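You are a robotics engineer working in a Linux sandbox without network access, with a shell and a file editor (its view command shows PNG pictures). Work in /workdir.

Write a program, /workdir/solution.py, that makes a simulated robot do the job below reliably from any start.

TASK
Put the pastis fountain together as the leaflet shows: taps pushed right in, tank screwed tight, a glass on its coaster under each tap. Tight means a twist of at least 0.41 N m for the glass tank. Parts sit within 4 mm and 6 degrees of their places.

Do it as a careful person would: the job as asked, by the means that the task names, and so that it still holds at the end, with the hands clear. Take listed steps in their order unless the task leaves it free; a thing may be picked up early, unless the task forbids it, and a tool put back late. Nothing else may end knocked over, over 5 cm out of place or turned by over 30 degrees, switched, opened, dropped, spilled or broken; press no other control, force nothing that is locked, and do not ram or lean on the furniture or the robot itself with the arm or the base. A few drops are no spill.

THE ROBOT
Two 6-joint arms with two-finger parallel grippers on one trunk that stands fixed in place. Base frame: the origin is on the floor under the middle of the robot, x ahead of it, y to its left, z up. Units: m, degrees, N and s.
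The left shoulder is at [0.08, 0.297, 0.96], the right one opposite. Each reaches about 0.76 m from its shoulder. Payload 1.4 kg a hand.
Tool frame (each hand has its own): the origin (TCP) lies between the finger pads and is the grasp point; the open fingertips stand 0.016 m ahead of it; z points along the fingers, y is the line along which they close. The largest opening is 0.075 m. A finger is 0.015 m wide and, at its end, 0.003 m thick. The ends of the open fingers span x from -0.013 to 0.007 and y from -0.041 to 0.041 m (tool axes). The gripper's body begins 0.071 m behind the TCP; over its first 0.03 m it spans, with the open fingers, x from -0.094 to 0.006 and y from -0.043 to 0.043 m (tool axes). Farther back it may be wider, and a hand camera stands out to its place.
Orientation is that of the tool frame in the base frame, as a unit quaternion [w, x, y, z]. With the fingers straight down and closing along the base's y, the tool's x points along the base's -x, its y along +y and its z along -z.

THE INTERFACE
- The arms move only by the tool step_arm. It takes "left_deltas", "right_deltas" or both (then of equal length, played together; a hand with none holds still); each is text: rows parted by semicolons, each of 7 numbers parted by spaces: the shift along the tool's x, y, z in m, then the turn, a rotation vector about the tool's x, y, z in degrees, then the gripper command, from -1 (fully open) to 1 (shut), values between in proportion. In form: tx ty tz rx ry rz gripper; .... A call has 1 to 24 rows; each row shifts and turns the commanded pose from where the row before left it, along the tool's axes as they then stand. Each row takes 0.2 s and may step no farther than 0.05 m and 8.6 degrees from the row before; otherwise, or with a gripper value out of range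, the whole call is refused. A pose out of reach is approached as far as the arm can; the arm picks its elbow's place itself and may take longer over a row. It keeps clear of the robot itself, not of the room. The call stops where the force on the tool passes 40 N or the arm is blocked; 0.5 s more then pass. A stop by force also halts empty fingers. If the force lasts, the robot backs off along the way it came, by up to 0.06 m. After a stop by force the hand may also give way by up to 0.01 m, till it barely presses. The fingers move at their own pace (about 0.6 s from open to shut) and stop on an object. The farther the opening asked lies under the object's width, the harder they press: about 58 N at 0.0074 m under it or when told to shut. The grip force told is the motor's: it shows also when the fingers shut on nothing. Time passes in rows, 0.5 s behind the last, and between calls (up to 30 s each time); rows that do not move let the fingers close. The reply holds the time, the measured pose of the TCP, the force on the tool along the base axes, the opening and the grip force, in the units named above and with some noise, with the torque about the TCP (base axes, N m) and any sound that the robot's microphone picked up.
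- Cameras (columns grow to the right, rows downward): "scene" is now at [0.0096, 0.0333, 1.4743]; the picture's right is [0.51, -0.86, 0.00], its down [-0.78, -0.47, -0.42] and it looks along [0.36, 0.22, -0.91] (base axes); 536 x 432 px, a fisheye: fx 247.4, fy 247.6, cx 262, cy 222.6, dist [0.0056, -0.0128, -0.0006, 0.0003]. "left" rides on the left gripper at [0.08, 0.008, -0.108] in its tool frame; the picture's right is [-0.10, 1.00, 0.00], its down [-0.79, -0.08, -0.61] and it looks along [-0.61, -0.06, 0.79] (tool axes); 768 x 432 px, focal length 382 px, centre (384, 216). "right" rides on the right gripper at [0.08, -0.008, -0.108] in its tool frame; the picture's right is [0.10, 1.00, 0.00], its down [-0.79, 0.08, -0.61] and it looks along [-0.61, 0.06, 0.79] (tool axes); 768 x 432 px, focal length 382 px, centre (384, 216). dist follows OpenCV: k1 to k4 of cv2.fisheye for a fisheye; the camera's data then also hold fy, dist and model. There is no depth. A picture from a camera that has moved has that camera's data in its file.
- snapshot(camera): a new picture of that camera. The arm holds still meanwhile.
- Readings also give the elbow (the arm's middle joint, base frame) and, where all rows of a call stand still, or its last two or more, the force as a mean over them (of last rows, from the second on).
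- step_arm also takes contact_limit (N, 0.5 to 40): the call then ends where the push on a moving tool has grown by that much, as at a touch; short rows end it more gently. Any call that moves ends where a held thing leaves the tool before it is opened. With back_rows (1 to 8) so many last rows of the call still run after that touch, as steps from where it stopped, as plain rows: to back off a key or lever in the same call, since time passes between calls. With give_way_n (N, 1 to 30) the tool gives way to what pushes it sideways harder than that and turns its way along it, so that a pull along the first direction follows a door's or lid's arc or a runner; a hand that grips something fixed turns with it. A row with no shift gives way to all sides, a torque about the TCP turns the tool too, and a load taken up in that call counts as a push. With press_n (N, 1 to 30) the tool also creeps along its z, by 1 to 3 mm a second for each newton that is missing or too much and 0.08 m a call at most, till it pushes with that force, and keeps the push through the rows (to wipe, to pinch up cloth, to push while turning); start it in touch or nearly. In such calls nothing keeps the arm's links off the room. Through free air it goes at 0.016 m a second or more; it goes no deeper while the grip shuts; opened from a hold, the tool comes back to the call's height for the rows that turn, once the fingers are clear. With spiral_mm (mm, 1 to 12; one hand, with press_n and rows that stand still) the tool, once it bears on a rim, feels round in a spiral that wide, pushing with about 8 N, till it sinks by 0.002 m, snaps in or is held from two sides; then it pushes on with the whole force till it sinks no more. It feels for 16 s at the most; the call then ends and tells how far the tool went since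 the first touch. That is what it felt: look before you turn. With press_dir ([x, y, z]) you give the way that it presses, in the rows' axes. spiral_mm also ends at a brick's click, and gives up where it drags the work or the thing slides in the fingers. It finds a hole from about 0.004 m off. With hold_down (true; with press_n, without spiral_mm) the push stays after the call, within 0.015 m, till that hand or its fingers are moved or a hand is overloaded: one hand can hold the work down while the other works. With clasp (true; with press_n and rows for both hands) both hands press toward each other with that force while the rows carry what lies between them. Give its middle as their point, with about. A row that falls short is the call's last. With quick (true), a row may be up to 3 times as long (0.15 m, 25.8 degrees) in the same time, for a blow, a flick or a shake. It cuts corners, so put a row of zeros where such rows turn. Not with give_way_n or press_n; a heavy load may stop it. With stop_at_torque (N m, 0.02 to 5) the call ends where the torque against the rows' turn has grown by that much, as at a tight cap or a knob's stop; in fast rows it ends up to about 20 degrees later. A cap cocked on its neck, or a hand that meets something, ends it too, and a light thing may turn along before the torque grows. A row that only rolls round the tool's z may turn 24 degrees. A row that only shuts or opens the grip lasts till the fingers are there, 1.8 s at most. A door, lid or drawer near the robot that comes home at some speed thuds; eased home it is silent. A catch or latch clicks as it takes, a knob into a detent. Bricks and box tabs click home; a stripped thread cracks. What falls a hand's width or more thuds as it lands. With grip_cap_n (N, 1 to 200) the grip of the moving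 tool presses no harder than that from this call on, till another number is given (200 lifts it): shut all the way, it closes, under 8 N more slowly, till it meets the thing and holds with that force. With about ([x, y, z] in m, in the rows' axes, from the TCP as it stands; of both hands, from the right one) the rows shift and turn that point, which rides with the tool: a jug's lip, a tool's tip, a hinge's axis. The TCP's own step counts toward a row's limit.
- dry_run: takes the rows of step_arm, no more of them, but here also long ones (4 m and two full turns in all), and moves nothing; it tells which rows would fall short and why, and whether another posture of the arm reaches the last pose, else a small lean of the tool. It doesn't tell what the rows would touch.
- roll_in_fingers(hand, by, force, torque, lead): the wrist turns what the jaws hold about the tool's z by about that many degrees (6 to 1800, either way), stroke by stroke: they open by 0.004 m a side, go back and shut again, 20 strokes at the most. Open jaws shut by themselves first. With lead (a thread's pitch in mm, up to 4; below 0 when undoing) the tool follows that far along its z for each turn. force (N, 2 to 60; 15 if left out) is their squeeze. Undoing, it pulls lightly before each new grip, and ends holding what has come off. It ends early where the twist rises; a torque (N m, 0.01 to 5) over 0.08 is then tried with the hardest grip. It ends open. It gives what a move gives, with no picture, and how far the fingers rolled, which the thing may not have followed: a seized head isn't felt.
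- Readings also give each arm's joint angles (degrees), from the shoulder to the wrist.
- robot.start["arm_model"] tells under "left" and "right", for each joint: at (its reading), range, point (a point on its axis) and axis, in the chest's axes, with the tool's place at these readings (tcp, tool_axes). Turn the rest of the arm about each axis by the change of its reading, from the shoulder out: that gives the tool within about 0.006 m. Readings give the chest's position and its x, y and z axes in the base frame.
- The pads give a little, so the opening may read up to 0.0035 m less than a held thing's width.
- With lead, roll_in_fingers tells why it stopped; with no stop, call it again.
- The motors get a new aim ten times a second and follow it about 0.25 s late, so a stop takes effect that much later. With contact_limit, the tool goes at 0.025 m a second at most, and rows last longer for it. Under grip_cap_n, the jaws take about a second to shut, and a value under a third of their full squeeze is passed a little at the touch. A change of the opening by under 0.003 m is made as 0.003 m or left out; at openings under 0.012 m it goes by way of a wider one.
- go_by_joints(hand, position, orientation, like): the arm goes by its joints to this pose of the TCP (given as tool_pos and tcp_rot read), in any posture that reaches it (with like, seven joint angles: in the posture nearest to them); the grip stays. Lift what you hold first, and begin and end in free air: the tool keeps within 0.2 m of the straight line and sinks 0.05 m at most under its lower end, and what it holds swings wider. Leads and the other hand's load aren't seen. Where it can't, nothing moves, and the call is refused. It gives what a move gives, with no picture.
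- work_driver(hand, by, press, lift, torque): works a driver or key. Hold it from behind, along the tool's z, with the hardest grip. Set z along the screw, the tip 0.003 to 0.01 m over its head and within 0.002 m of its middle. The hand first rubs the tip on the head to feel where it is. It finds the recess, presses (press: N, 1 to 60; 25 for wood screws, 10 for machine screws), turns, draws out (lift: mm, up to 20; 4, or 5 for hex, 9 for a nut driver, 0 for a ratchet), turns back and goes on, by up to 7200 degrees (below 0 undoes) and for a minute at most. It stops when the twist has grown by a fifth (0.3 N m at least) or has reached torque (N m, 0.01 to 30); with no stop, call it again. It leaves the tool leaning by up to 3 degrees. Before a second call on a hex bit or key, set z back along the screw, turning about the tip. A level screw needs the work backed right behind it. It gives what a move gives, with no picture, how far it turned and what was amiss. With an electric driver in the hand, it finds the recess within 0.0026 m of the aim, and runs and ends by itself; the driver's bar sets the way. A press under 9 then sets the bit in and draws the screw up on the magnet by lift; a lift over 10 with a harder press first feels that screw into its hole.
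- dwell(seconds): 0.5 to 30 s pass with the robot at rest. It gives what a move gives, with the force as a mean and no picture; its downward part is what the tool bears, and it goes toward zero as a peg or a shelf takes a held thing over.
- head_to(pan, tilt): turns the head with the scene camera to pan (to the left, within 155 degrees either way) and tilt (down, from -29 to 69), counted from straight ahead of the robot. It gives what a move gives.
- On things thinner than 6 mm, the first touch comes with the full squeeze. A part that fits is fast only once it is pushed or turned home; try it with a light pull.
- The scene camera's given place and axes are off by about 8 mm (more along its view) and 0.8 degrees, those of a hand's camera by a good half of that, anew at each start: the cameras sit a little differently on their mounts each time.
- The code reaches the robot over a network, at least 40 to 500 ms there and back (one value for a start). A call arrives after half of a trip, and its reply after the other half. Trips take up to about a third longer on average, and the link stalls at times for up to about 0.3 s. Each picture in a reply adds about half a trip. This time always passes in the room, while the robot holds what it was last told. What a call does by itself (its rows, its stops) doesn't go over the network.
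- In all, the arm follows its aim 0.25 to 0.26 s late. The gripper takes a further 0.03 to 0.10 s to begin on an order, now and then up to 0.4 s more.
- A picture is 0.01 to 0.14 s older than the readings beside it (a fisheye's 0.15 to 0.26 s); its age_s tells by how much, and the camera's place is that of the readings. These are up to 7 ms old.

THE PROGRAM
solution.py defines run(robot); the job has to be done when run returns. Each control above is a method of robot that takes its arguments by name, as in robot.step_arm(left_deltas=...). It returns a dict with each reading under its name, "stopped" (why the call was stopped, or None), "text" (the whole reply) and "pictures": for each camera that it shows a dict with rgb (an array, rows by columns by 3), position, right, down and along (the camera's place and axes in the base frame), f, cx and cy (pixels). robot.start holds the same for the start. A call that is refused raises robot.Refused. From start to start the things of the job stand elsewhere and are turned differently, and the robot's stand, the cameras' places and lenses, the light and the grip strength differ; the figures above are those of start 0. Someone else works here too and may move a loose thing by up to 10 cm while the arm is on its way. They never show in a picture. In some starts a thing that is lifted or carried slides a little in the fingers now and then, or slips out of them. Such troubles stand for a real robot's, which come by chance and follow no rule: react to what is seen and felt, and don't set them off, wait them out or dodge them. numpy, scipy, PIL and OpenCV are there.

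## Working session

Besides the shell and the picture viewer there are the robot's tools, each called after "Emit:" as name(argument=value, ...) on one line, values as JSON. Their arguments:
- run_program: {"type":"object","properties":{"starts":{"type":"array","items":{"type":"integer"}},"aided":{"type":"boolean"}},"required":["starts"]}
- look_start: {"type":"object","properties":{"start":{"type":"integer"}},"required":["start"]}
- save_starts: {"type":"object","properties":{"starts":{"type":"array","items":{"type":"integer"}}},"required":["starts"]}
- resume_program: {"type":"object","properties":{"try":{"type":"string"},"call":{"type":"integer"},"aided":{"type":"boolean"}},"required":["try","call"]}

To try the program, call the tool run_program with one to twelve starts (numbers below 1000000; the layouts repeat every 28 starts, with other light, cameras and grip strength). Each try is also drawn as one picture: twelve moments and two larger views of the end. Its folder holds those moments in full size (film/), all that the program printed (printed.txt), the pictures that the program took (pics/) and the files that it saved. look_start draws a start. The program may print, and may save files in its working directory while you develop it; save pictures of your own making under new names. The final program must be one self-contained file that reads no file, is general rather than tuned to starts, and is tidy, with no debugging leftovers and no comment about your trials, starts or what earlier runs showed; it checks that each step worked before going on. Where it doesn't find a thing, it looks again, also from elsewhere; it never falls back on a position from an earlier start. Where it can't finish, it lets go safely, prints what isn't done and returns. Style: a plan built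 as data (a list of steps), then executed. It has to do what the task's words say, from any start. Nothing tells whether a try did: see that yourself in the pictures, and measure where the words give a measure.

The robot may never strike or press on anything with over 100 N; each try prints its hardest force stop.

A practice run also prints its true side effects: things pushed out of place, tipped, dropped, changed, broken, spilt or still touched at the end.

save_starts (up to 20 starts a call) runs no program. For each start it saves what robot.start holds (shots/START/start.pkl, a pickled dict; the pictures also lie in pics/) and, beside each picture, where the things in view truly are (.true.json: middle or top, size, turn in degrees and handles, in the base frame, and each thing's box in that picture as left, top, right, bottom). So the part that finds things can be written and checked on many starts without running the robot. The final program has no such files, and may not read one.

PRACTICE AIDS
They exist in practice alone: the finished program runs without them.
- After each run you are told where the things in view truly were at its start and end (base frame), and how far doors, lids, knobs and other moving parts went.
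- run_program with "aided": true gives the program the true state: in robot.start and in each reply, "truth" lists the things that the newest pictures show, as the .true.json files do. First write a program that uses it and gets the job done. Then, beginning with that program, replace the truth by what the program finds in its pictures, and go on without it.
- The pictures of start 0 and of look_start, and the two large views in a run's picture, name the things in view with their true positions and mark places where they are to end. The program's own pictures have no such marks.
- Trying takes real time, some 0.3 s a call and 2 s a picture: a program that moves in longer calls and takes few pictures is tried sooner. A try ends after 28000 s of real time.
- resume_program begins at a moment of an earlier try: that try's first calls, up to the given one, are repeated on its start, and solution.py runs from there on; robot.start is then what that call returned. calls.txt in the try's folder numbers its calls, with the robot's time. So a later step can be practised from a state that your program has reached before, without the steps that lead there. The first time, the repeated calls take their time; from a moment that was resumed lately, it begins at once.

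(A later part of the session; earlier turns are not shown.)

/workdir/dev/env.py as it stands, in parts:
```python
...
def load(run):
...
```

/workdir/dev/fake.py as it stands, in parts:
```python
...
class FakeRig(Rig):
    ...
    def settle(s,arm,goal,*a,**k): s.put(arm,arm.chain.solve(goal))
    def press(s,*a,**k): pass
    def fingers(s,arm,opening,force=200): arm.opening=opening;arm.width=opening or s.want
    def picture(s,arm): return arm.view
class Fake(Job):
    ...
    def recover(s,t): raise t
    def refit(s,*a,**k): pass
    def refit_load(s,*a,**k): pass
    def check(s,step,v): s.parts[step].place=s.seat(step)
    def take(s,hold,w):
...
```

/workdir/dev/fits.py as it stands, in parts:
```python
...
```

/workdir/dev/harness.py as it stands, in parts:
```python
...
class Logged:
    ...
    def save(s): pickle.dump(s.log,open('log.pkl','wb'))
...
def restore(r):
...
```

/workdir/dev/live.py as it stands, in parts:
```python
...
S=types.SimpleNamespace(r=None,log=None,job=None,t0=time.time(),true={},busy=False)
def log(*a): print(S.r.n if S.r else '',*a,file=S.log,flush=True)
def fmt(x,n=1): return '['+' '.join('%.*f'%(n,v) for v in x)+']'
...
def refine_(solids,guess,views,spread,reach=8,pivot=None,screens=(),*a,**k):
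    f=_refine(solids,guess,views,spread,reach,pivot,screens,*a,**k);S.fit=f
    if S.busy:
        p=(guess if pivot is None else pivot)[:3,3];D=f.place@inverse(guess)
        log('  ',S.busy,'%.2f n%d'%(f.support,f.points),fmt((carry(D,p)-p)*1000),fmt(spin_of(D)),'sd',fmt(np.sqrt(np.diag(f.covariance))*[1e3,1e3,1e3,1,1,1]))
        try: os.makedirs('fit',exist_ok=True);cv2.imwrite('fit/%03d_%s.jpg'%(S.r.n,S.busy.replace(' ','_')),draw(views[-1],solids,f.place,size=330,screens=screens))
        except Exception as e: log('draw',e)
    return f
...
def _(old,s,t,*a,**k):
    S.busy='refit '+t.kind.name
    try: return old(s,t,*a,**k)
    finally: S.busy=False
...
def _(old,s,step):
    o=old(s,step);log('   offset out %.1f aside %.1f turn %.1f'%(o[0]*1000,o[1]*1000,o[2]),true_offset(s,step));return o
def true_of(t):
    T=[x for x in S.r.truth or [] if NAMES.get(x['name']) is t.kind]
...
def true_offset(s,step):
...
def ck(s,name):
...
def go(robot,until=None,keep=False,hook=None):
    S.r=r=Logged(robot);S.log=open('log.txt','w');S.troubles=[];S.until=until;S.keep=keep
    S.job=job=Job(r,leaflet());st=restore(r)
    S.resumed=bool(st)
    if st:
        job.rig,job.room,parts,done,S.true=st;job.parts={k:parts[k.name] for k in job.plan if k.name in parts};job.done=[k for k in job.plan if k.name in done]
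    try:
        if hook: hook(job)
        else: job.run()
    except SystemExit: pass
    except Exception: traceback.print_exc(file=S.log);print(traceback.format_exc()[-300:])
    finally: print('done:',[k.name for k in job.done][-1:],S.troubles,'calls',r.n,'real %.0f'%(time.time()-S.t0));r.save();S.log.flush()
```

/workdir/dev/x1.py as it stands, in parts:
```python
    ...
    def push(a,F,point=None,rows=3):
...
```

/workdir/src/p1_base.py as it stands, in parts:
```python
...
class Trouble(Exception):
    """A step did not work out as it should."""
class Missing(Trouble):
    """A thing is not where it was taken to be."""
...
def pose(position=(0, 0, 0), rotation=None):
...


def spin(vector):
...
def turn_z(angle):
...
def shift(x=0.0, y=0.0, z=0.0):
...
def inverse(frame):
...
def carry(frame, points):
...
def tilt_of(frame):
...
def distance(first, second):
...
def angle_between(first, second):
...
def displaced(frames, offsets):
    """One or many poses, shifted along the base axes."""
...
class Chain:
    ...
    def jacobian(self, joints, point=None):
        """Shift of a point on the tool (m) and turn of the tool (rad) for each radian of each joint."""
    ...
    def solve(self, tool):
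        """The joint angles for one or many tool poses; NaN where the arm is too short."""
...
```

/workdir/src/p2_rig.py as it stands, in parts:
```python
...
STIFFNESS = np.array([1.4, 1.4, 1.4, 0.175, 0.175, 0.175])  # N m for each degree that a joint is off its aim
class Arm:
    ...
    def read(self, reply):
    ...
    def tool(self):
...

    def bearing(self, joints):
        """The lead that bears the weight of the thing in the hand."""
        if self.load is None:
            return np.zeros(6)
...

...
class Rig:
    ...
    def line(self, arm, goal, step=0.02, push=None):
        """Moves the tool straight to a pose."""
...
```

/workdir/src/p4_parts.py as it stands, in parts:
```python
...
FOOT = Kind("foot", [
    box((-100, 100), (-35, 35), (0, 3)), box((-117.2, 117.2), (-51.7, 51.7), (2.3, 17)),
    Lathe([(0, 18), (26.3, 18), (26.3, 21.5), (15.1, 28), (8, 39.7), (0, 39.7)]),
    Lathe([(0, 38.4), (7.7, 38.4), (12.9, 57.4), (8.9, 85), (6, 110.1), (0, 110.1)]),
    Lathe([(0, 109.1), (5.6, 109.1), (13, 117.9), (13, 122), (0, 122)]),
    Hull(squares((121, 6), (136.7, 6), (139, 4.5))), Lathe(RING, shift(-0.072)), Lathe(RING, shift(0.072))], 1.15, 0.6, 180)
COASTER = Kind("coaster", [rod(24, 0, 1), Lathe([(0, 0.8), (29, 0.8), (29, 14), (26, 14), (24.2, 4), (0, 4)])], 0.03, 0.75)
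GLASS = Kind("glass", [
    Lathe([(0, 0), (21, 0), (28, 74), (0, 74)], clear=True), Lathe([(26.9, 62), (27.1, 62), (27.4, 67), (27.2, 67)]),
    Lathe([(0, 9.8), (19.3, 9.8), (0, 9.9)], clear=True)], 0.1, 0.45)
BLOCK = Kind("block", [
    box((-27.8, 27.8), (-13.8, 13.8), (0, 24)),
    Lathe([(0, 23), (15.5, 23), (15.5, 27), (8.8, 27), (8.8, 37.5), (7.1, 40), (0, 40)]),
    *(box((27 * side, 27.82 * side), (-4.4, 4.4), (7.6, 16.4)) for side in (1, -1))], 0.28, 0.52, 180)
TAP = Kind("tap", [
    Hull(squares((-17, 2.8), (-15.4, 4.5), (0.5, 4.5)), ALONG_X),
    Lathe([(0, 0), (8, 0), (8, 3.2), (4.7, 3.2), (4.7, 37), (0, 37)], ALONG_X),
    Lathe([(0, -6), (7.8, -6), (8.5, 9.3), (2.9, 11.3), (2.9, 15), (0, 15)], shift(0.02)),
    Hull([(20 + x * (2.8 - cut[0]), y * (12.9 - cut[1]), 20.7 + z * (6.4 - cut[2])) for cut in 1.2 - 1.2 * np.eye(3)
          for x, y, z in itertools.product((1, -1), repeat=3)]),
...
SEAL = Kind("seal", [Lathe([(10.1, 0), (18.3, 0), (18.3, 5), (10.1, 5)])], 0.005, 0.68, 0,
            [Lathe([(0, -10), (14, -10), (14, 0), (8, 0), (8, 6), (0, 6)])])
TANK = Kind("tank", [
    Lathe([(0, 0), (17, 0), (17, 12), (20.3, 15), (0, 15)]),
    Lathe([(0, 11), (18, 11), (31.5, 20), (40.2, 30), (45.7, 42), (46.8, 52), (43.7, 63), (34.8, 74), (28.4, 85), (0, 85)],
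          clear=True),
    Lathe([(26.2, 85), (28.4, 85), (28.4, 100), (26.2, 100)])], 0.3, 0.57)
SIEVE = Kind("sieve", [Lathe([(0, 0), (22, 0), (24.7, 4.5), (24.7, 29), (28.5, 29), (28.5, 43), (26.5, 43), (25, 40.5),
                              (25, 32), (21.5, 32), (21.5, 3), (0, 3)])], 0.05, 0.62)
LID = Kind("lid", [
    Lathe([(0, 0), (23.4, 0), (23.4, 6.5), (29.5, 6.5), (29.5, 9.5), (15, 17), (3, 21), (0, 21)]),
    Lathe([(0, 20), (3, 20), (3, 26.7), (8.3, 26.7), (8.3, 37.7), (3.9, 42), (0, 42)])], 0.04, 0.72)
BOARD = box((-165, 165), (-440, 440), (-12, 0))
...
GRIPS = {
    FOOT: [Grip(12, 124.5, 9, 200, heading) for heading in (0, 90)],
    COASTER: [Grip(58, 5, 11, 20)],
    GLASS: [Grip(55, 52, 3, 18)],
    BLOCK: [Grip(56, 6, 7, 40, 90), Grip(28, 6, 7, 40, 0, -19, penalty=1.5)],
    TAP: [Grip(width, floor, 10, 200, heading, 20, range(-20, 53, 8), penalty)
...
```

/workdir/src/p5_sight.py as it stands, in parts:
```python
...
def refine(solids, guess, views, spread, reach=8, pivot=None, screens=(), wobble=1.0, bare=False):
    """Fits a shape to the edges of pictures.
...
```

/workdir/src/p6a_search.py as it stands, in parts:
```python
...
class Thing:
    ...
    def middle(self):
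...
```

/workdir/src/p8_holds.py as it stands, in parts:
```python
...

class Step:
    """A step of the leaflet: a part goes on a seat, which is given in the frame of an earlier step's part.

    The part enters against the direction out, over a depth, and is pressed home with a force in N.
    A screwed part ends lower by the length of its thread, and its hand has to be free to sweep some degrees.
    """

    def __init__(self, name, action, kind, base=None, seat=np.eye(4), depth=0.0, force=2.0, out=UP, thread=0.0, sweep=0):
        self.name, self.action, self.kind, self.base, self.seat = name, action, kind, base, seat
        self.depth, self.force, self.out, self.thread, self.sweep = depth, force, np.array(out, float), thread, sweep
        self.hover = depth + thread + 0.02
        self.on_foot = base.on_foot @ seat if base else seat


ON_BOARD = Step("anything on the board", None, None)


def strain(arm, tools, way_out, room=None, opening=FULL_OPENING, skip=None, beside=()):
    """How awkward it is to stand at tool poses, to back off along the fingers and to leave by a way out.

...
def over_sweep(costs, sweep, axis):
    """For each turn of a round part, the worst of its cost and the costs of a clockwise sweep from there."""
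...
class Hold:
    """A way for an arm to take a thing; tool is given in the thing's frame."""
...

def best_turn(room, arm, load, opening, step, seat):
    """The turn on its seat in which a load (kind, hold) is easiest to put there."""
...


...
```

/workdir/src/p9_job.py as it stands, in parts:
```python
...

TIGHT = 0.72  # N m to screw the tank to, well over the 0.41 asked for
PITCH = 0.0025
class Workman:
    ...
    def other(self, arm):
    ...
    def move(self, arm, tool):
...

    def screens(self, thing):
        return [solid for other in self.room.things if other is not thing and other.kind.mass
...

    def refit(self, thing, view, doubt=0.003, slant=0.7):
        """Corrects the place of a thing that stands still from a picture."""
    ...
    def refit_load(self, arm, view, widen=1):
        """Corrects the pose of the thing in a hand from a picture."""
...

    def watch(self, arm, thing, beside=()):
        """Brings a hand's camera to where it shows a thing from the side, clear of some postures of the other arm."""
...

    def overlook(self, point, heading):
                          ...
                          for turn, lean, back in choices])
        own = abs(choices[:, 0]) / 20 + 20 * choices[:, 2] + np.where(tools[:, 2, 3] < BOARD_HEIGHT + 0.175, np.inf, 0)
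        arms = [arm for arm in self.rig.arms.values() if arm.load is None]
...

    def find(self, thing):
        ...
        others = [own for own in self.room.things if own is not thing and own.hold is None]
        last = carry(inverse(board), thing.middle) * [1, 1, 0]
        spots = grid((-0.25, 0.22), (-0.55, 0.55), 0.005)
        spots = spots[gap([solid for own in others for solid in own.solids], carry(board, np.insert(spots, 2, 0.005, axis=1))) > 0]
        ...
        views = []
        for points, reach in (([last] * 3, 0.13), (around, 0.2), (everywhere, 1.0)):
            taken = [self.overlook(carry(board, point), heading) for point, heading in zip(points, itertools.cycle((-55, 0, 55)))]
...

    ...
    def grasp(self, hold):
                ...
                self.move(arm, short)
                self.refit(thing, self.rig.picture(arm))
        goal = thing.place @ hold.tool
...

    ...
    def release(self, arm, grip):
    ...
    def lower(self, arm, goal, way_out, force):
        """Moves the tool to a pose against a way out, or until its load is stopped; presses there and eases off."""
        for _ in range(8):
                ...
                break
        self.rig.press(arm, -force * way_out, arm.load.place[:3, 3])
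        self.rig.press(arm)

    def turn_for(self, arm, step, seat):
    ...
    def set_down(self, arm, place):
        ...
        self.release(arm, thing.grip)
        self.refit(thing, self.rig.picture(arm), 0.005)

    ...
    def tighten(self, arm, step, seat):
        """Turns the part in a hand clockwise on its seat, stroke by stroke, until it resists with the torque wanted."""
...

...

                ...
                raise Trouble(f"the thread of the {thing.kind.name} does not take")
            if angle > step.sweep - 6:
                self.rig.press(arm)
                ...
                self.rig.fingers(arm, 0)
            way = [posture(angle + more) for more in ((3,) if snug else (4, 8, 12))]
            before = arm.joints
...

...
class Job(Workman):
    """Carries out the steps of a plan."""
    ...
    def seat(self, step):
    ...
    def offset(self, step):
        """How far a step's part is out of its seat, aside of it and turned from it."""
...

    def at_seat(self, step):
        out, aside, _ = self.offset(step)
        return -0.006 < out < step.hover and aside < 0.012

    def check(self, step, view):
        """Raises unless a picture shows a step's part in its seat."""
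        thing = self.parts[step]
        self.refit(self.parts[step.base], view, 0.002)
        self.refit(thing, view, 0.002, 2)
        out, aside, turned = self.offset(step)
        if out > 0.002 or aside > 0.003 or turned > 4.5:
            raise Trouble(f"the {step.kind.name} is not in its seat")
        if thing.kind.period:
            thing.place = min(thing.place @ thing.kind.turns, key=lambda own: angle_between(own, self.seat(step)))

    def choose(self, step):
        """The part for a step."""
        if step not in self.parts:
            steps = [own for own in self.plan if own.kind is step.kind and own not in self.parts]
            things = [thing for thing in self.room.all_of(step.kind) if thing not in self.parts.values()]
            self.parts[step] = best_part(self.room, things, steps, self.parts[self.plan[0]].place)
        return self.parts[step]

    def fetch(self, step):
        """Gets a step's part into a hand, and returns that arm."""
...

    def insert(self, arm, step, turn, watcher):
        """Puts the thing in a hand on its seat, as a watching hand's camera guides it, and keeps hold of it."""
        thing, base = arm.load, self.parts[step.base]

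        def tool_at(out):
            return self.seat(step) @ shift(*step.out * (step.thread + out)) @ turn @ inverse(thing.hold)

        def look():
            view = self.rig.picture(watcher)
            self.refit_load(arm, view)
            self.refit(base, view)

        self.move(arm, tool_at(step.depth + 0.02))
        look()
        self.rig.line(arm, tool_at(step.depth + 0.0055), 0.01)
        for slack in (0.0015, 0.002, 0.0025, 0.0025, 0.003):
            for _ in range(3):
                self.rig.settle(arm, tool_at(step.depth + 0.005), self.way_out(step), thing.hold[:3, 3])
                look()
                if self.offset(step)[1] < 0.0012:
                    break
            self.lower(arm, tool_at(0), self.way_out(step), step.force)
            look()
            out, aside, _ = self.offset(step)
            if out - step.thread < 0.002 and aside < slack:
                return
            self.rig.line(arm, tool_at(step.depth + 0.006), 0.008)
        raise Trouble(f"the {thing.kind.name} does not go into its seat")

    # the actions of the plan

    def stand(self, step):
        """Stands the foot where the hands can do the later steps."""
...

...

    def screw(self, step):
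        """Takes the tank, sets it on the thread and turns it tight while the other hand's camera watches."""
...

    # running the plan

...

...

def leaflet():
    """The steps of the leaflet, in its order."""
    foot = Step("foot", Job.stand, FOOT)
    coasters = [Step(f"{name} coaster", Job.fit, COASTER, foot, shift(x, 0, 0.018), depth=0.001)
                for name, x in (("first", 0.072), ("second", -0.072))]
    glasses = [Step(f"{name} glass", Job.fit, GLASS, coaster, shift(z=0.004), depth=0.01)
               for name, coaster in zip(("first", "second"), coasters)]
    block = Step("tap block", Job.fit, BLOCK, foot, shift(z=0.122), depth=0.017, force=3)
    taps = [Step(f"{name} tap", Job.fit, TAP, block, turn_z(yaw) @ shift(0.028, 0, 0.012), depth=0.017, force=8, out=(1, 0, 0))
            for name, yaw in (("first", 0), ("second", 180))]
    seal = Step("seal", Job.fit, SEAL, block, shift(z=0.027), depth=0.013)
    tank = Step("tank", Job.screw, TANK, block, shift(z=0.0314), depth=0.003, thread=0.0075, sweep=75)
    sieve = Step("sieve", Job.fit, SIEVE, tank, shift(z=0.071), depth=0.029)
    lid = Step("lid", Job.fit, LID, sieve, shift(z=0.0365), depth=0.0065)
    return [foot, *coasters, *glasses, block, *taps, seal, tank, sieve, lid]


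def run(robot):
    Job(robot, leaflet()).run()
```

```bash
cd /workdir; cat > dev/lg.py <<'E'
"""Compact log: lg.py RUN [from to]"""
import sys,re
L=open(f'/workdir/runs/{sys.argv[1]}/log.txt').read().split('\n');a,b=(int(sys.argv[2]),int(sys.argv[3])) if len(sys.argv)>3 else (None,None)
n=0;out=[]
for l in L:
    m=re.match(r'(\d+) +(.*)',l)
    if not m:
        if l and not l.startswith('CHECK'): out.append('\n'+l)
        continue
    k,t=int(m[1]),m[2]
    if a is None:
        if re.match('STEP',t): out.append('\n%d %s:'%(k,t[5:t.index(' clock')]))
        elif t.startswith('take'): w=t.split();out.append(' %s %s g%s l%s'%(w[1],w[2][0].upper(),w[4],w[6])+(' tilt'+w[-1] if int(w[-1])>4 else ''))
        elif t.startswith('twist'): out.append(' twist %s ..%s'%(t.split()[1],' '.join(t.split()[-9:])))
        elif re.match(r'TROUBLE|!!|\?\?|find \w+ \[|found|surveyed|foot at|NOTE',t): out.append('\n   %d %s'%(k,t[:150]))
        elif t.startswith('offset'):
            w=t.split()
            if float(w[4])<30 and k!=n: out.append(' %.0f/%.0f'%(float(w[2]),float(w[4])))
            n=k
    elif a<=k<=b:
        t=re.sub(r' sd \[.*','',t).replace('-0.0','0').replace('0.0','0').replace('refit ','').replace('offset ','')
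        out.append(('\n%d '%k if k!=n else ' | ')+t);n=k
print(''.join(out))
E
python3 dev/lg.py 024_start13; python3 dev/lg.py 024_start0 | grep twist
```

```text
   63 surveyed coaster 3 | block 4 | sieve 2 | seal 4 | foot 2 | coaster 4 | lid 2 | tank 4 | tap 3 | tap 2 | glass 3 | glass 2
63 foot: foot L g0 l30
   82 foot at [0.544 0.276] 40
83 first coaster: coaster L g0 l20 4/1 4/3 7/2 5/2 6/1 0/1 -0/1
123 second coaster: coaster L g0 l30 tilt25 7/0 -0/1 -0/1
144 first glass: glass L g0 l30 16/2 16/1 0/1 1/1
170 second glass: glass L g0 l30 16/0 1/0 0/0
193 tap block: block L g0 l38 tilt19 25/1 18/6 22/1 18/5 23/1 18/4 22/0 18/6 22/1 17/5
   253 TROUBLE Trouble('the block does not go into its seat') ['perform', 'fit', 'insert']
255 tap block: 21/2 22/1 17/4 22/1 0/1 1/1
283 first tap: tap L g2 l28 24/3 23/1 1/0 1/1
312 second tap: tap L g0 l44 22/0 0/2 22/3 23/1 22/1 18/4 19/3 23/1 21/1 0/1 0/1
368 seal: seal L g0 l20 19/0 2/0 1/0
391 tank: tank L g0 l38 14/1 8/1 twist 85 ..5 21 5 17 27 35 47 72 103 0/0
549 sieve: sieve R g0 l30 sieve L g0 l38 34/1 34/1 -1/2 34/1 33/0 -1/2 35/1 -1/1 -1/1
629 lid: lid L g0 l45 11/3 12/0 -1/0
   660 TROUBLE Missing('the sieve is not where it was') ['perform', 'fit', 'check', 'refit']
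   663 find sieve [0.545 0.277 0.989]
   709 found [0.545 0.276 0.988] tilt 1 None
709 lid: 1/2 lid L g0 l38 10/1 -2/1 -3/2
513 tank: tank L g0 l38 15/1 8/5 17/1 8/1 twist 80 ..12 9 11 4 6 12 46 58 79 0/0
```

```bash
cd /workdir; python3 dev/lg.py 024_start13 193 282;  python3 dev/lg.py 024_start13 640 740; python3 dev/fits.py 024_start13 204 209 660
```

```text
193 STEP tap block clock 297 real 510 | out -123.3 aside 173.1 turn 19.8 true [-158.0 -79.0 -124.5] tilt 20/0 | out -123.3 aside 173.1 turn 19.8 true [-158.0 -79.0 -124.5] tilt 20/0 | take block left grip 0 lean 38 [0.385 0.195 0.760] tilt 19
196 block 0.67 n241 [2.7 0.5 -1.8] [0.3 -0.1 0.3]
198 settle 1 [0.4 -0.1 0.1] [0.2 0.1 0]
199 shut w 56.0 40N
201 held block 0.72 n220 [0.3 -0.3 0.5] [-0.4 -0.1 -0.8]
203 held block 0.73 n219 [0.1 -0.2 -0.1] [0.1 0.2 -0.3] | foot 0.72 n198 [-0.5 1.7 1.6] [0.1 -0.3 -0.3]
209 settle 5 [1.0 0.2 2.0] [-0.1 -0.2 0.2]
210 held block 0.72 n218 [-0.1 0 0] [0 0.1 -0.4] | foot 0.68 n228 [-0.2 0 -0.7] [0.2 -0.1 0.3] | out 24.7 aside 1.0 turn 0.6 true [1.0 1.0 24.5] tilt 1/0
215 held block 0.69 n219 [-0.1 0 0] [0 -0.1 -0.1] | foot 0.62 n207 [0.2 -1.4 -1.0] [0.3 -0.1 -0.4] | out 18.0 aside 5.7 turn 1.9 true [5.0 0 17.5] tilt 2/0
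218 settle 2 [0.5 -0.3 1.2] [0 0 0.2]
219 held block 0.71 n218 [0 -0.1 0] [0.1 0.1 0] | foot 0.66 n232 [-0.2 -1.1 0.7] [0.2 -0.1 0.1] | out 22.5 aside 1.0 turn 0.2 true [1.0 1.0 22.5] tilt 0/0
224 held block 0.70 n219 [0 0 0] [-0.1 0 0] | foot 0.64 n213 [0 0.1 -0.5] [0.2 -0.1 -0.3] | out 17.8 aside 5.0 turn 1.7 true [5.0 0 17.5] tilt 2/0
227 settle 2 [0.4 0.5 1.5] [0.1 -0.1 0.3]
228 held block 0.70 n218 [0 0 0] [0 0 0] | foot 0.64 n231 [0 -0.5 0.6] [0.2 -0.1 0.2] | out 22.8 aside 1.1 turn 0.2 true [0 1.0 22.5] tilt 0/0
233 held block 0.70 n218 [0 0 0] [0 0 0] | foot 0.62 n216 [-0.1 0.6 -0.4] [0.2 -0.1 -0.1] | out 17.5 aside 4.2 turn 1.1 true [4.0 1.0 17.5] tilt 1/0
234 settle 0 [0.3 -0.1 1.3] [0 0 0.1]
235 held block 0.71 n218 [0 0 0] [0.1 -0.1 0.2] | foot 0.67 n232 [0.5 -0.1 1.4] [0.3 -0.3 0.1] | out 21.9 aside 0.1 turn 0.2 true [0 0 22.5] tilt 0/0
240 held block 0.69 n219 [0 0.1 0] [-0.1 0 -0.1] | foot 0.65 n209 [-0.6 0.5 -1.6] [0.2 -0.2 -0.2] | out 18.0 aside 6.1 turn 1.7 true [6.0 -1.0 17.5] tilt 2/0
246 settle 5 [-0.2 0.7 0.6] [-0.1 0 0]
247 held block 0.72 n219 [0 0 0] [0 0 0] | foot 0.67 n231 [0.4 0.9 0.7] [0.2 -0.2 0.3] | out 22.0 aside 0.6 turn 0.3 true [-1.0 0 22.5] tilt 0/0
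252 held block 0.69 n217 [0 0 0] [0 0 0] | foot 0.65 n211 [-0.5 -0.7 -0.5] [0.2 -0.1 -0.2] | out 17.4 aside 4.7 turn 1.5 true [4.0 0 17.5] tilt 2/0
253 TROUBLE Trouble('the block does not go into its seat') ['perform', 'fit', 'insert']
255 STEP tap block clock 377 real 693
257 held block 0.72 n219 [0 0 0] [0.1 0.1 0] | foot 0.70 n186 [0 -1.1 -0.1] [0.1 -0.2 0.1]
260 settle 2 [-1.0 -0.1 0.3] [0.1 0.1 0]
261 held block 0.72 n219 [0 -0.1 0] [0 -0.1 0.1] | foot 0.65 n216 [1.1 -0.1 1.0] [0.1 -0.3 -0.6] | out 21.3 aside 1.8 turn 0.7 true [-2.0 0 21.5] tilt 0/0
262 settle 1 [-0.3 0.7 -0.1] [-0.1 -0.3 0.4]
263 held block 0.70 n218 [0 0.1 0] [-0.1 0.1 -0.1] | foot 0.66 n220 [-0.7 2.0 -0.1] [0.3 -0.2 0.7] | out 22.1 aside 1.0 turn 0.7 true [0 -1.0 22.5] tilt 1/0
268 held block 0.69 n218 [0 0 0] [0 -0.1 0.1] | foot 0.65 n212 [-0.4 0.9 -0.5] [0.2 -0.1 0] | out 17.2 aside 4.3 turn 1.3 true [3.0 -1.0 17.5] tilt 1/0
273 settle 4 [0 -1.0 0.2] [0 0.3 0]
274 held block 0.71 n218 [0 0 0] [0 0 0] | foot 0.66 n227 [0.2 -1.7 0.1] [0.2 -0.1 -0.1] | out 22.1 aside 0.8 turn 0.3 true [0 1.0 22.5] tilt 0/0
279 held block 0.72 n218 [0 0 0] [0 0 0] | foot 0.66 n253 [0.1 0.5 -0.2] [0.2 0 0] | out 0.3 aside 0.6 turn 0.1 true [-1.0 0 0.5] tilt 0/0
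282 foot 0.64 n197 [0.9 0.8 -0.1] [0.2 0.1 -0.2] | block 0.69 n239 [0.5 1.3 0.5] [0.5 -0.3 1.1] | out 0.8 aside 1.2 turn 1.4 true [-1.0 0 0.5] tilt 0/0

641 held lid 0.53 n218 [0.1 0 0] [0 -0.2 0] | held lid 0.34 n225 [-2.1 0.4 -0.1] [-1.5 -6.6 0.2] | sieve 0.61 n266 [0.3 -0.2 0.1] [0 -1.3 0]
642 settle 0 [0.6 0.2 -0.7] [0.2 0.3 0]
643 held lid 0.51 n217 [2.1 -0.4 -0.3] [1.4 6.4 -0.2] | held lid 0.51 n217 [2.1 -0.4 -0.4] [1.5 6.5 -0.2] | sieve 0.61 n207 [-0.7 -2.2 -0.7] [0.2 -1.1 0] | out 11.4 aside 2.9 turn 6.7 true [2.0 2.0 12.0] tilt 6/0
652 settle 9 [0.5 1.9 2.9] [0.4 5.5 -0.1]
653 held lid 0.49 n218 [0 0 0.1] [0.1 -0.4 -0.1] | held lid 0.49 n218 [0 0 0.1] [0.1 -0.4 -0.1] | sieve 0.69 n198 [0.7 1.8 1.9] [0 -1.3 0] | out 12.5 aside 0.1 turn 5.4 true [2.0 0 13.0] tilt 5/0
657 held lid 0.50 n182 [0.1 0 0] [-0.1 -0.4 0] | held lid 0.49 n182 [0.1 -0.1 0] [-0.1 -0.4 0] | sieve 0.49 n71 [-1.1 0 -0.6] [0.1 0 0] | out -0.7 aside 0.2 turn 0.6 true [0 0 0] tilt 0/0
660 sieve 0.31 n75 [0 0.2 -0.1] [-0.3 0 0] | TROUBLE Missing('the sieve is not where it was') ['perform', 'fit', 'check', 'refit']
663 find sieve [0.545 0.277 0.989]
669 find sieve 00 n0 [0 0 0] [0 0 0] | draw list index out of range | find sieve 0.18 n191 [6.3 -0.7 2.9] [0.6 -0.7 -0.1] | find sieve 0.11 n493 [3.9 2.9 4.8] [1.0 -0.8 -0.6] | find sieve 0.13 n400 [0.5 -0.4 3.2] [1.2 0.7 -0.5] | find sieve 0.11 n483 [-8.5 -6.5 -1.1] [-0.8 -0.8 0.9] | find sieve 09 n364 [0 0.2 -1.6] [-0.7 -0.7 0.2]
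677 find sieve 00 n0 [0 0 0] [0 0 0] | find sieve 0.13 n757 [-9.2 1.1 -2.2] [0.7 -0.2 -0.7] | find sieve 0.17 n483 [3.8 1.1 -1.7] [-0.4 -0.5 0.6] | find sieve 0.20 n481 [1.4 -4.1 3.4] [2.5 -0.2 -2.7] | find sieve 08 n955 [-1.4 1.6 -1.8] [1.1 0.1 -0.9] | find sieve 0.12 n573 [3.6 -2.2 0.3] [0.2 0.1 -0.3]
709 find sieve 0.55 n34 [-0.4 -1.3 -1.2] [0 -0.2 0] | found [0.545 0.276 0.988] tilt 1 None | STEP lid clock 0 real 2129 | out 0.6 aside 1.5 turn 0.4  | out 0.6 aside 1.5 turn 0.4  | take lid left grip 0 lean 38 [0.546 0.277 1.024] tilt 0
712 lid 0.64 n207 [-0.8 -1.7 -0.5] [0.1 -0.4 0]
715 settle 2 [0.2 0.3 -0.4] [0 -0.1 0]
716 shut w 16.0 25N
718 held lid 0.60 n225 [0.5 0.1 -0.1] [0.1 -0.3 0]
720 held lid 0.61 n224 [0 0 0] [0 -0.1 0] | sieve 0.61 n275 [0.4 1.3 -0.1] [0 -1.1 0]
723 settle 2 [0.7 -0.3 -0.5] [0.1 0.3 -0.1]
724 held lid 0.58 n225 [-0.1 0 0.1] [0 -0.2 0] | sieve 0.64 n208 [-0.3 0.2 1.0] [0.1 -1.1 0] | out 10.1 aside 1.1 turn 0.1 true [0 0 11.0] tilt 0/0
728 held lid 0.57 n168 [0.1 0 -0.1] [0 0.6 0] | sieve 0.41 n118 [-1.0 -1.0 1.2] [0.9 1.4 -0.1] | out -1.8 aside 1.4 turn 2.3 true [-1.0 0 0] tilt 0/0
731 sieve 0.44 n103 [-0.1 1.0 0.9] [0.6 0.3 -0.1] | lid 0.66 n143 [-0.1 0.9 -0.1] [0 -0.7 0] | out -2.9 aside 1.7 turn 1.2 true [-1.0 0 0] tilt 0/0
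```

```bash
cd /workdir; cat > solution.py <<'E'
import sys;sys.path.insert(0,'/workdir/dev')
import live
from live import *
def hook(j):
    step=j.plan[5];arm=j.fetch(step);thing=arm.load;turn=j.turn_for(arm,step,j.seat(step));base=j.parts[step.base];rig=j.rig
    T=lambda out: j.seat(step)@shift(*step.out*out)@turn@inverse(thing.hold)
    def look():
        v=rig.picture(arm);j.refit_load(arm,v);j.refit(base,v)
    miss=lambda out:fmt(((arm.tool@thing.hold)-T(out)@thing.hold)[:3,3]*1000)
    j.move(arm,T(step.depth+.02));look();ck(j,'hover')
    J=arm.chain.jacobian(arm.joints,thing.place[:3,3])[:3];C=J/STIFFNESS@J.T*np.radians(1)*1000
    print('joints',arm.joints,'C',C@UP,'sag',arm.sag,'dq',arm.chain.solve(T(0))-arm.chain.solve(T(.013)))
    h=step.depth+.02
    for k in range(5):
        rig.line(arm,T(h+.0055),.01);rig.settle(arm,T(h+.005),UP,thing.hold[:3,3]);a=miss(h+.005)
        rig.line(arm,T(h),.005,push=0);b=miss(h);r=arm.chain.solve(T(h))-arm.joints
        rig.line(arm,T(h-.005),.005,push=r);print('A',a,b,miss(h-.005),r)
    for k in range(4):
        rig.line(arm,T(h+.0055),.01);rig.settle(arm,T(h+.005),UP,thing.hold[:3,3]);a=miss(h+.005)
        rig.line(arm,T(h-.008),.005,push=0);print('B',a,miss(h-.008),arm.chain.solve(T(h-.008))-arm.joints)
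    p=np.zeros(6)
    for k in range(6):
        rig.line(arm,T(h+.012),.01,push=0);rig.line(arm,T(h),.005,push=p);r=arm.chain.solve(T(h))-arm.joints;b=miss(h)
        rig.line(arm,T(h-.004),.005,push=p+r*.5);print('C',b,miss(h-.004),r);p=p+.7*r
def run(robot): live.go(robot,hook=hook)
E
```

```text
(no output)
```

Emit:
resume_program(try="024_start13", call=193, aided=true)

```text
start 13: the program crashed; ended at 297 s after 0 calls; force stops 0; side effects: none; picture: runs/025_start13/film.png
truly, at the start (base frame, m): fountain foot middle [0.572, 0.232, 0.811], turned 164.0 degrees; blue coaster middle [0.406, 0.368, 0.749], turned -134.0 degrees; blue coaster middle [0.397, 0.06, 0.748], turned -45.0 degrees; pastis glass middle [0.56, 0.421, 0.779], turned -178.0 degrees; pastis glass middle [0.562, 0.103, 0.779], turned 172.0 degrees; tap block middle [0.388, 0.196, 0.759], turned 41.0 degrees; little tap middle [0.451, -0.099, 0.771], turned -90.0 degrees; little tap middle [0.531, -0.098, 0.771], turned -90.0 degrees; rubber seal middle [0.446, 0.546, 0.754], turned -90.0 degrees; fountain lid middle [0.428, -0.243, 0.763], turned 117.0 degrees; glass tank middle [0.548, 0.603, 0.792], turned 127.0 degrees; yellow parts board middle [0.564, 0.187, 0.749], turned -90.0 degrees
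truly, at the end (base frame, m): fountain foot middle [0.545, 0.275, 0.811], turned -140.0 degrees; blue coaster middle [0.6, 0.322, 0.767], turned -139.0 degrees; blue coaster middle [0.49, 0.229, 0.767], turned 28.0 degrees; pastis glass middle [0.6, 0.322, 0.801], turned -169.0 degrees; pastis glass middle [0.491, 0.229, 0.801], turned -148.0 degrees; tap block middle [0.387, 0.196, 0.759], turned 41.0 degrees; little tap middle [0.451, -0.099, 0.771], turned -90.0 degrees; little tap middle [0.531, -0.098, 0.771], turned -90.0 degrees; rubber seal middle [0.446, 0.546, 0.754], turned -90.0 degrees; ice sieve middle [0.578, -0.193, 0.763], turned 7.0 degrees; fountain lid middle [0.428, -0.243, 0.763], turned 117.0 degrees; glass tank middle [0.548, 0.603, 0.792], turned 127.0 degrees; yellow parts board middle [0.564, 0.187, 0.749], turned -90.0 degrees; pastis fountain leaflet middle [0.861, 0.131, 0.863], turned -85.0 degrees
Traceback (most recent call last):
  File "solution.py", line 25, in run
    def run(robot): live.go(robot,hook=hook)
                    ~~~~~~~^^^^^^^^^^^^^^^^^
  File "/workdir/dev/live.py", line 105, in go
    S.job=job=Job(r,leaflet());st=restore(r)
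              ~~~^^^^^^^^^^^^^
  File "/workdir/src/p9_job.py", line 241, in __init__
    super().__init__(robot)
    ~~~~~~~~~~~~~~~~^^^^^^^
  File "/workdir/src/p9_job.py", line 13, in __init__
    self.rig = Rig(robot)
               ~~~^^^^^^^
  File "/workdir/src/p2_rig.py", line 103, in __init__
    self.arms = {hand: Arm(hand, robot.start) for hand in HANDS}
                       ~~~^^^^^^^^^^^^^^^^^^^
  File "/workdir/src/p2_rig.py", line 22, in __init__
    self.mount = self.given_mount = inverse(self.aim) @ given_camera(start["pictures"][hand])
                                                                     ~~~~~~~~~~~~~~~~~^^^^^^
KeyError: 'left'
```

```bash
cd /workdir; python3 - <<'E'
s=open('dev/live.py').read()
s=s.replace("S.job=job=Job(r,leaflet());st=restore(r)\n","st=restore(r)\n    if st: r.start=pickle.load(open('/workdir/shots/0/start.pkl','rb'))\n    S.job=job=Job(r,leaflet())\n")
open('dev/live.py','w').write(s)
E
```

```text
(no output)
```

Emit:
resume_program(try="024_start13", call=193, aided=true)

```text
start 13: the program ran to its end; ended at 386 s after 67 calls; force stops 0; side effects: fountain block is still touched; picture: runs/026_start13/film.png
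truly, at the start (base frame, m): fountain foot middle [0.572, 0.232, 0.811], turned 164.0 degrees; blue coaster middle [0.406, 0.368, 0.749], turned -134.0 degrees; blue coaster middle [0.397, 0.06, 0.748], turned -45.0 degrees; pastis glass middle [0.56, 0.421, 0.779], turned -178.0 degrees; pastis glass middle [0.562, 0.103, 0.779], turned 172.0 degrees; tap block middle [0.388, 0.196, 0.759], turned 41.0 degrees; little tap middle [0.451, -0.099, 0.771], turned -90.0 degrees; little tap middle [0.531, -0.098, 0.771], turned -90.0 degrees; rubber seal middle [0.446, 0.546, 0.754], turned -90.0 degrees; fountain lid middle [0.428, -0.243, 0.763], turned 117.0 degrees; glass tank middle [0.548, 0.603, 0.792], turned 127.0 degrees; yellow parts board middle [0.564, 0.187, 0.749], turned -90.0 degrees
truly, at the end (base frame, m): fountain foot middle [0.545, 0.275, 0.811], turned -140.0 degrees; blue coaster middle [0.6, 0.322, 0.767], turned -139.0 degrees; blue coaster middle [0.49, 0.229, 0.767], turned 28.0 degrees; pastis glass middle [0.6, 0.322, 0.801], turned -169.0 degrees; pastis glass middle [0.491, 0.229, 0.801], turned -148.0 degrees; tap block middle [0.544, 0.276, 0.916], turned 40.0 degrees; little tap middle [0.451, -0.099, 0.771], turned -90.0 degrees; little tap middle [0.531, -0.098, 0.771], turned -90.0 degrees; ice sieve middle [0.578, -0.193, 0.763], turned 7.0 degrees; fountain lid middle [0.428, -0.243, 0.763], turned 117.0 degrees; glass tank middle [0.548, 0.603, 0.792], turned 127.0 degrees; yellow parts board middle [0.564, 0.187, 0.749], turned -90.0 degrees; pastis fountain leaflet middle [0.861, 0.131, 0.863], turned -85.0 degrees
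joints [ -4.51  30.89  81.32  42.62  58.5  -49.1 ] C [ 3.18 -0.71  4.63] sag [ 0.15 -0.   -0.15 -0.05  0.04  0.14] dq [-0.    0.74  1.89 -2.63 -0.   -0.  ]
A [0.7 -0.2 0.4] [2.2 -0.4 0.8] [-1.6 0.5 0.1] [-0.13  0.23 -0.35  0.89 -0.19 -0.15]
A [0.5 0.0 1.0] [1.2 -0.1 0.6] [-0.3 -0.4 -1.8] [-0.06 -0.09  0.26  0.   -0.08  0.05]
A [0.5 -0.2 -0.1] [1.6 -1.0 1.5] [-0.3 -1.2 -1.7] [-0.1  -0.04  0.31  0.03  0.1   0.06]
A [-0.1 0.0 -1.1] [0.9 0.6 -1.2] [-2.2 -1.6 -1.9] [ 0.08 -0.   -0.36  0.64  0.02 -0.06]
A [-0.4 0.3 -0.2] [2.5 0.3 2.8] [-1.4 -0.7 -3.3] [ 0.02  0.05  0.4   0.12  0.03 -0.05]
B [0.6 0.6 0.6] [0.9 -0.5 -0.2] [-0.09  0.15 -0.39  0.65 -0.06 -0.05]
B [0.2 0.2 -0.6] [0.5 -0.5 -1.4] [-0.09 -0.01 -0.34  0.54 -0.07 -0.05]
B [0.1 0.3 -0.7] [1.4 -0.7 2.7] [-0.04  0.25  0.06  0.21  0.12 -0.05]
B [1.0 -0.0 -0.1] [0.8 -0.7 -0.8] [-0.12  0.11 -0.45  0.72 -0.09 -0.15]
C [0.8 -0.2 -0.1] [-1.2 -0.5 -1.3] [-0.05  0.17 -0.39  0.62 -0.08 -0.15]
C [0.4 0.2 0.3] [-0.3 -0.6 -0.1] [-0.01  0.1  -0.12  0.23 -0.1  -0.14]
C [0.8 0.6 1.1] [-0.4 -0.9 -0.7] [ 0.04 -0.3   0.77 -0.62 -0.07 -0.06]
C [-0.6 0.3 -1.5] [-0.7 -0.8 -1.2] [ 0.02  0.03 -0.36  0.28 -0.07 -0.06]
C [0.1 -0.5 0.5] [0.1 -1.0 -1.1] [-0.08  0.25 -0.34  0.38 -0.07 -0.16]
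C [0.1 -0.6 1.4] [-0.4 -0.4 -0.7] [-0.06  0.13  0.08 -0.09  0.02 -0.05]
done: ['second glass'] [] calls 260 real 223
```

```bash
cd /workdir && python3 - <<'E'
p='src/p2_rig.py';s=open(p).read()
s=s.replace('''    def bearing(self, joints):''','''    def skid(self, point, way):
        """How far a point of the tool slides aside for each metre that it is pushed back along a way."""
        jacobian = self.chain.jacobian(self.joints, point)[:3]
        give = jacobian @ (jacobian.T @ way / STIFFNESS)
        aside = give / (give @ way) - way
        return aside / max(np.linalg.norm(aside), 1)

    def bearing(self, joints):''')
open(p,'w').write(s)

p='src/p4_parts.py';s=open(p).read()
s=s.replace("(3.9, 42), (0, 42)])], 0.04, 0.72)","(3.9, 42), (0, 42)])], 0.04, 0.62)")
open(p,'w').write(s)

p='src/p8_holds.py';s=open(p).read()
i=s.index('class Step:');j=s.index('ON_BOARD =')
s=s[:i]+'''class Step:
    """A step of the leaflet: a part goes on a seat, which is given in the frame of an earlier step's part.

    The part enters against the direction out, over a depth, and is pressed home with a force in N. It has to end
    within slack of the seat's middle. A close fit is felt for from a little short of its hole. Where the part hides
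    its base, a landmark step's part shows the way. A screwed part ends lower by the length of its thread, and its
    hand has to be free to sweep some degrees.
    """

    def __init__(self, name, action, kind, base=None, seat=np.eye(4), depth=0.0, force=2.0, out=UP, slack=0.0035,
                 feel=0.0, landmark=None, thread=0.0, sweep=0):
        self.name, self.action, self.kind, self.base, self.seat = name, action, kind, base, seat
        self.depth, self.force, self.out, self.slack, self.feel = depth, force, np.array(out, float), slack, feel
        self.marks, self.thread, self.sweep = [landmark, base] if landmark else [base], thread, sweep
        self.hover = depth + thread + 0.02
        self.on_foot = base.on_foot @ seat if base else seat


'''+s[j:]
s=s.replace('''def best_turn(''','''def hold_in_place(room, thing, step):
    """The easiest hold on a part that only has to be driven home where it sits."""
    choices = []
    for arm, grip in itertools.product(room.arms.values(), GRIPS[thing.kind]):
        tools = thing.kind.turns[:, None] @ grip.tools
        costs = over_sweep(strain(arm, thing.place @ tools, 0, room, grip.opening), step.sweep, 0) + grip.penalty
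        choices.append((costs.min(), Hold(arm, thing, grip, tools.reshape(-1, 4, 4)[costs.argmin()])))
    cost, hold = min(choices, key=lambda own: own[0])
    if not np.isfinite(cost):
        raise Trouble(f"no hand can get at the {thing.kind.name}")
    return hold


def best_turn(''')
open(p,'w').write(s)

p='src/p9_job.py';s=open(p).read()
i=s.index('    def screens(self');j=s.index('    def watch(self')
s=s[:i]+'''    def screens(self, *things):
        return [solid for other in self.room.things if other not in things and other.kind.mass
                and np.linalg.norm(other.middle - things[0].middle) < 0.2 for solid in other.solids]

    def refit(self, things, view, doubt=0.003, slant=0.7):
        """Corrects the places of things that stand still, as one body, from a picture."""
        first, level = things[0], np.eye(4)
        pivot = pose(first.middle)
        if tilt_of(inverse(self.room.board) @ first.place) < 4:
            level = pivot @ pose(rotation=spin(np.degrees(np.cross(first.place[:3, 2], self.room.board[:3, 2])))) @ inverse(pivot)
        else:
            slant = 3
        fit = refine([solid for thing in things for solid in thing.solids], level, [view],
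                     [doubt, doubt, doubt * 0.6, slant, slant, 2], 16, pivot, self.screens(*things))
        if fit.support < 0.6 * first.clarity:
            raise Missing(first)
        for thing in things:
            thing.place = fit.place @ thing.place

    def refit_load(self, arm, view):
        """Corrects the pose of the thing in a hand from a picture; it may have slid in the fingers."""
        thing = arm.load
        spread = np.array([0.002, 0.0005, 0.002, 1.5, 4, 2] if view.arm is arm else [0.002, 0.002, 0.002, 2, 3, 2])
        close, wide = (refine(thing.shape, thing.place, [view], spread * widen, 14 * widen, arm.tool @ thing.grip.pad,
                              self.screens(thing)) for widen in (1, 3))
        fit = wide if wide.support > close.support + 0.04 else close
        if fit.support < 0.45 * thing.clarity:
            raise Trouble(f"the {thing.kind.name} does not show in the hand")
        thing.place, thing.hold = fit.place, inverse(arm.tool) @ fit.place

'''+s[j:]
s=s.replace("self.refit(thing, self.rig.picture(arm))","self.refit([thing], self.rig.picture(arm))").replace("self.refit(thing, self.rig.picture(arm), 0.005)","self.refit([thing], self.rig.picture(arm), 0.005)")
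s=s.replace('''        self.rig.press(arm, -force * way_out, arm.load.place[:3, 3])
        self.rig.press(arm)
''','''        self.shove(arm, way_out, force)

    def shove(self, arm, way_out, force):
        """Presses the thing in a hand against a way out until it yields no more, and eases off."""
        for _ in range(4):
            before = arm.tool
            self.rig.press(arm, -force * way_out, arm.load.place[:3, 3])
            if distance(arm.tool, before) < 0.002:
                break
        self.rig.press(arm)
''')
s=s.replace('"""Moves the tool to a pose against a way out, or until its load is stopped; presses there and eases off."""','"""Moves the tool to a pose against a way out, or until its load is stopped, and presses there."""')
s=s.replace("for more in ((3,) if snug else (4, 8, 12))]","for more in ((2,) if snug else (4, 8, 12) if turned > 600 else (6, 12, 18))]")
s=s.replace("TIGHT = 0.72 ","TIGHT = 0.7 ")
s=s.replace("if angle > step.sweep - 6:","if angle > step.sweep - 10:")

i=s.index('    def at_seat(self');j=s.index('    def choose(self')
s=s[:i]+'''    def at_seat(self, step):
        out, aside, _ = self.offset(step)
        return -0.006 < out < step.hover and aside < 0.012

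    def sight(self, step, view):
        """Corrects the place of all that is assembled from what a picture shows around a step's seat."""
        marks, before = [self.parts[own] for own in step.marks], self.seat(step)
        self.refit(marks, view)
        for own in self.done:
            if self.parts[own] not in marks:
                self.parts[own].place = displaced(self.parts[own].place, (self.seat(step) - before)[:3, 3])

    def check(self, step, view):
        """Raises unless a picture shows a step's part in its seat."""
        thing = self.parts[step]
        self.sight(step, view)
        self.refit([thing], view, 0.002, 2)
        out, aside, turned = self.offset(step)
        if out > 0.0025 + 0.06 * step.depth or aside > 0.0035 or turned > 5:
            raise Trouble(f"the {step.kind.name} is not in its seat")
        if thing.kind.period:
            thing.place = min(thing.place @ thing.kind.turns, key=lambda own: angle_between(own, self.seat(step)))

'''+s[j:]
i=s.index('    def insert(self');j=s.index('    # the actions of the plan')
s=s[:i]+'''    def insert(self, arm, step, turn, watcher):
        """Puts the thing in a hand on its seat, as a watching hand's camera guides it, and keeps hold of it."""
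        thing = arm.load

        def tool_at(out, short=np.zeros(3)):
            return displaced(self.seat(step) @ shift(*step.out * (step.thread + out)) @ turn @ inverse(thing.hold), short)

        def look():
            view = self.rig.picture(watcher)
            self.refit_load(arm, view)
            self.sight(step, view)

        self.move(arm, tool_at(step.depth + 0.02))
        look()
        for attempt, share in enumerate((1, 1.4, 0.4, 1, 1.8, 0)):
            way_out = self.way_out(step)
            short = -share * step.feel * arm.skid(thing.place[:3, 3], way_out)
            self.rig.line(arm, tool_at(step.depth + 0.0055, short), 0.009)
            for _ in range(3):
                self.rig.settle(arm, tool_at(step.depth + 0.005, short), way_out, thing.hold[:3, 3])
                look()
                if np.linalg.norm(np.cross(way_out, (thing.place - self.seat(step))[:3, 3] - short)) < 0.0012:
                    break
            self.lower(arm, tool_at(0, short), way_out, step.force)
            look()
            out, aside, _ = self.offset(step)
            if out - step.thread < 0.002 + 0.2 * step.depth and aside < step.slack + 0.0004 * attempt:
                return
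        self.rig.line(arm, tool_at(step.depth + 0.02), 0.009)
        raise Trouble(f"the {thing.kind.name} does not go into its seat")

'''+s[j:]
i=s.index('    def screw(self');j=s.index('    # running the plan')
s=s[:i]+'''    def plug(self, step):
        """Takes a tap and pushes it right in; one that is in its socket already gets another push."""
        if step not in self.parts or self.parts[step].hold is not None or not self.at_seat(step) \\
                or self.offset(step)[0] > step.depth / 2:
            return self.fit(step)
        hold = hold_in_place(self.room, self.parts[step], step)
        self.grasp(hold)
        self.shove(hold.arm, self.way_out(step), step.force)
        self.release(hold.arm, hold.grip)
        self.check(step, self.rig.picture(hold.arm))

    def screw(self, step):
        """Takes the tank, sets it on the thread and turns it tight while the other hand's camera watches."""
        arm = self.fetch(step)
        watcher, thing = self.other(arm), arm.load
        turn = self.turn_for(arm, step, self.seat(step))
        sweep = [self.seat(step) @ turn @ turn_z(-share * step.sweep) @ inverse(thing.hold) for share in (0, 0.5, 1)]
        self.watch(watcher, self.parts[step.base], arm.chain.solve(np.array(sweep)))
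        self.insert(arm, step, turn, watcher)
        self.tighten(arm, step, self.seat(step))
        self.release(arm, thing.grip)
        self.check(step, self.rig.picture(watcher))

'''+s[j:]
i=s.index('def leaflet');j=s.index('def run(robot)')
s=s[:i]+'''def leaflet():
    """The steps of the leaflet, in its order."""
    foot = Step("foot", Job.stand, FOOT)
    coasters = [Step(f"{name} coaster", Job.fit, COASTER, foot, shift(x, 0, 0.018), depth=0.001, slack=0.0015)
                for name, x in (("first", 0.072), ("second", -0.072))]
    glasses = [Step(f"{name} glass", Job.fit, GLASS, coaster, shift(z=0.004), depth=0.01, slack=0.0015, landmark=foot)
               for name, coaster in zip(("first", "second"), coasters)]
    block = Step("tap block", Job.fit, BLOCK, foot, shift(z=0.122), depth=0.017, force=3, feel=0.0022)
    taps = [Step(f"{name} tap", Job.plug, TAP, block, turn_z(yaw) @ shift(0.028, 0, 0.012), depth=0.017, force=8,
                 out=(1, 0, 0), feel=0.0016) for name, yaw in (("first", 0), ("second", 180))]
    seal = Step("seal", Job.fit, SEAL, block, shift(z=0.027), depth=0.013)
    tank = Step("tank", Job.screw, TANK, block, shift(z=0.0314), depth=0.003, slack=0.0015, thread=0.0075, sweep=75)
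    sieve = Step("sieve", Job.fit, SIEVE, tank, shift(z=0.071), depth=0.029)
    lid = Step("lid", Job.fit, LID, sieve, shift(z=0.0365), depth=0.0065, landmark=tank)
    return [foot, *coasters, *glasses, block, *taps, seal, tank, sieve, lid]


'''+s[j:]
# find: look at where the thing really was
s=s.replace('''        last = carry(inverse(board), thing.middle) * [1, 1, 0]
''','''        was = carry(inverse(board), thing.middle)
        last = was * [1, 1, 0]
''').replace("for points, reach in (([last] * 3, 0.13),","for points, reach in (([was] * 3, 0.13),")
s=s.replace("np.where(tools[:, 2, 3] < BOARD_HEIGHT + 0.175, np.inf, 0)","np.where(tools[:, 2, 3] < BOARD_HEIGHT + 0.175, np.inf, 0)")
open(p,'w').write(s)

p='dev/live.py';s=open(p).read()
s=s.replace("S.busy='refit '+t.kind.name","S.busy='refit '+t[-1].kind.name")
s=s.replace('''    o=old(s,step);log(''','''    o=old(s,step)
    if o[1]<.03: log(''').replace("true_offset(s,step));return o","true_offset(s,step))\n    return o")
s=s.replace("if S.busy:\n","if S.busy and not(S.busy.startswith('held') and reach>20 and f.support<=S.last+.04):\n        S.last=f.support\n")
s=s.replace("'real %.0f'%(time.time()-S.t0));r.save()","'real %.0f cpu %.0f mem %.0f'%(time.time()-S.t0,time.process_time(),__import__('resource').getrusage(0).ru_maxrss/1e3));r.save()")
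open(p,'w').write(s)
p='dev/fake.py';s=open(p).read()
s=s.replace("    def refit(s,*a,**k): pass\n","    def refit(s,*a,**k): pass\n    def shove(s,*a,**k): pass\n")
open(p,'w').write(s)
E
cd dev; OMP_NUM_THREADS=1 timeout 500 python3 fake.py "[9]"
cat > /workdir/solution.py <<'E'
import sys;sys.path.insert(0,'/workdir/dev')
import live
def run(robot): live.go(robot, keep=True)
E
(nohup sh -c 'for i in $(seq 1 60); do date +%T; top -bn1 | sed -n "3,4p;8,12p"; sleep 60; done' > /tmp/top.txt 2>&1 &) ; env | grep -i thread
```

```text
9 48s 852 foL38/1 (0.53 0.09 29 top54 oh2 29s) coL20 coR30 glL30 glR30 blL30 taL52/2 taR36/3 seL30 taL38 siR52 liL38  
```

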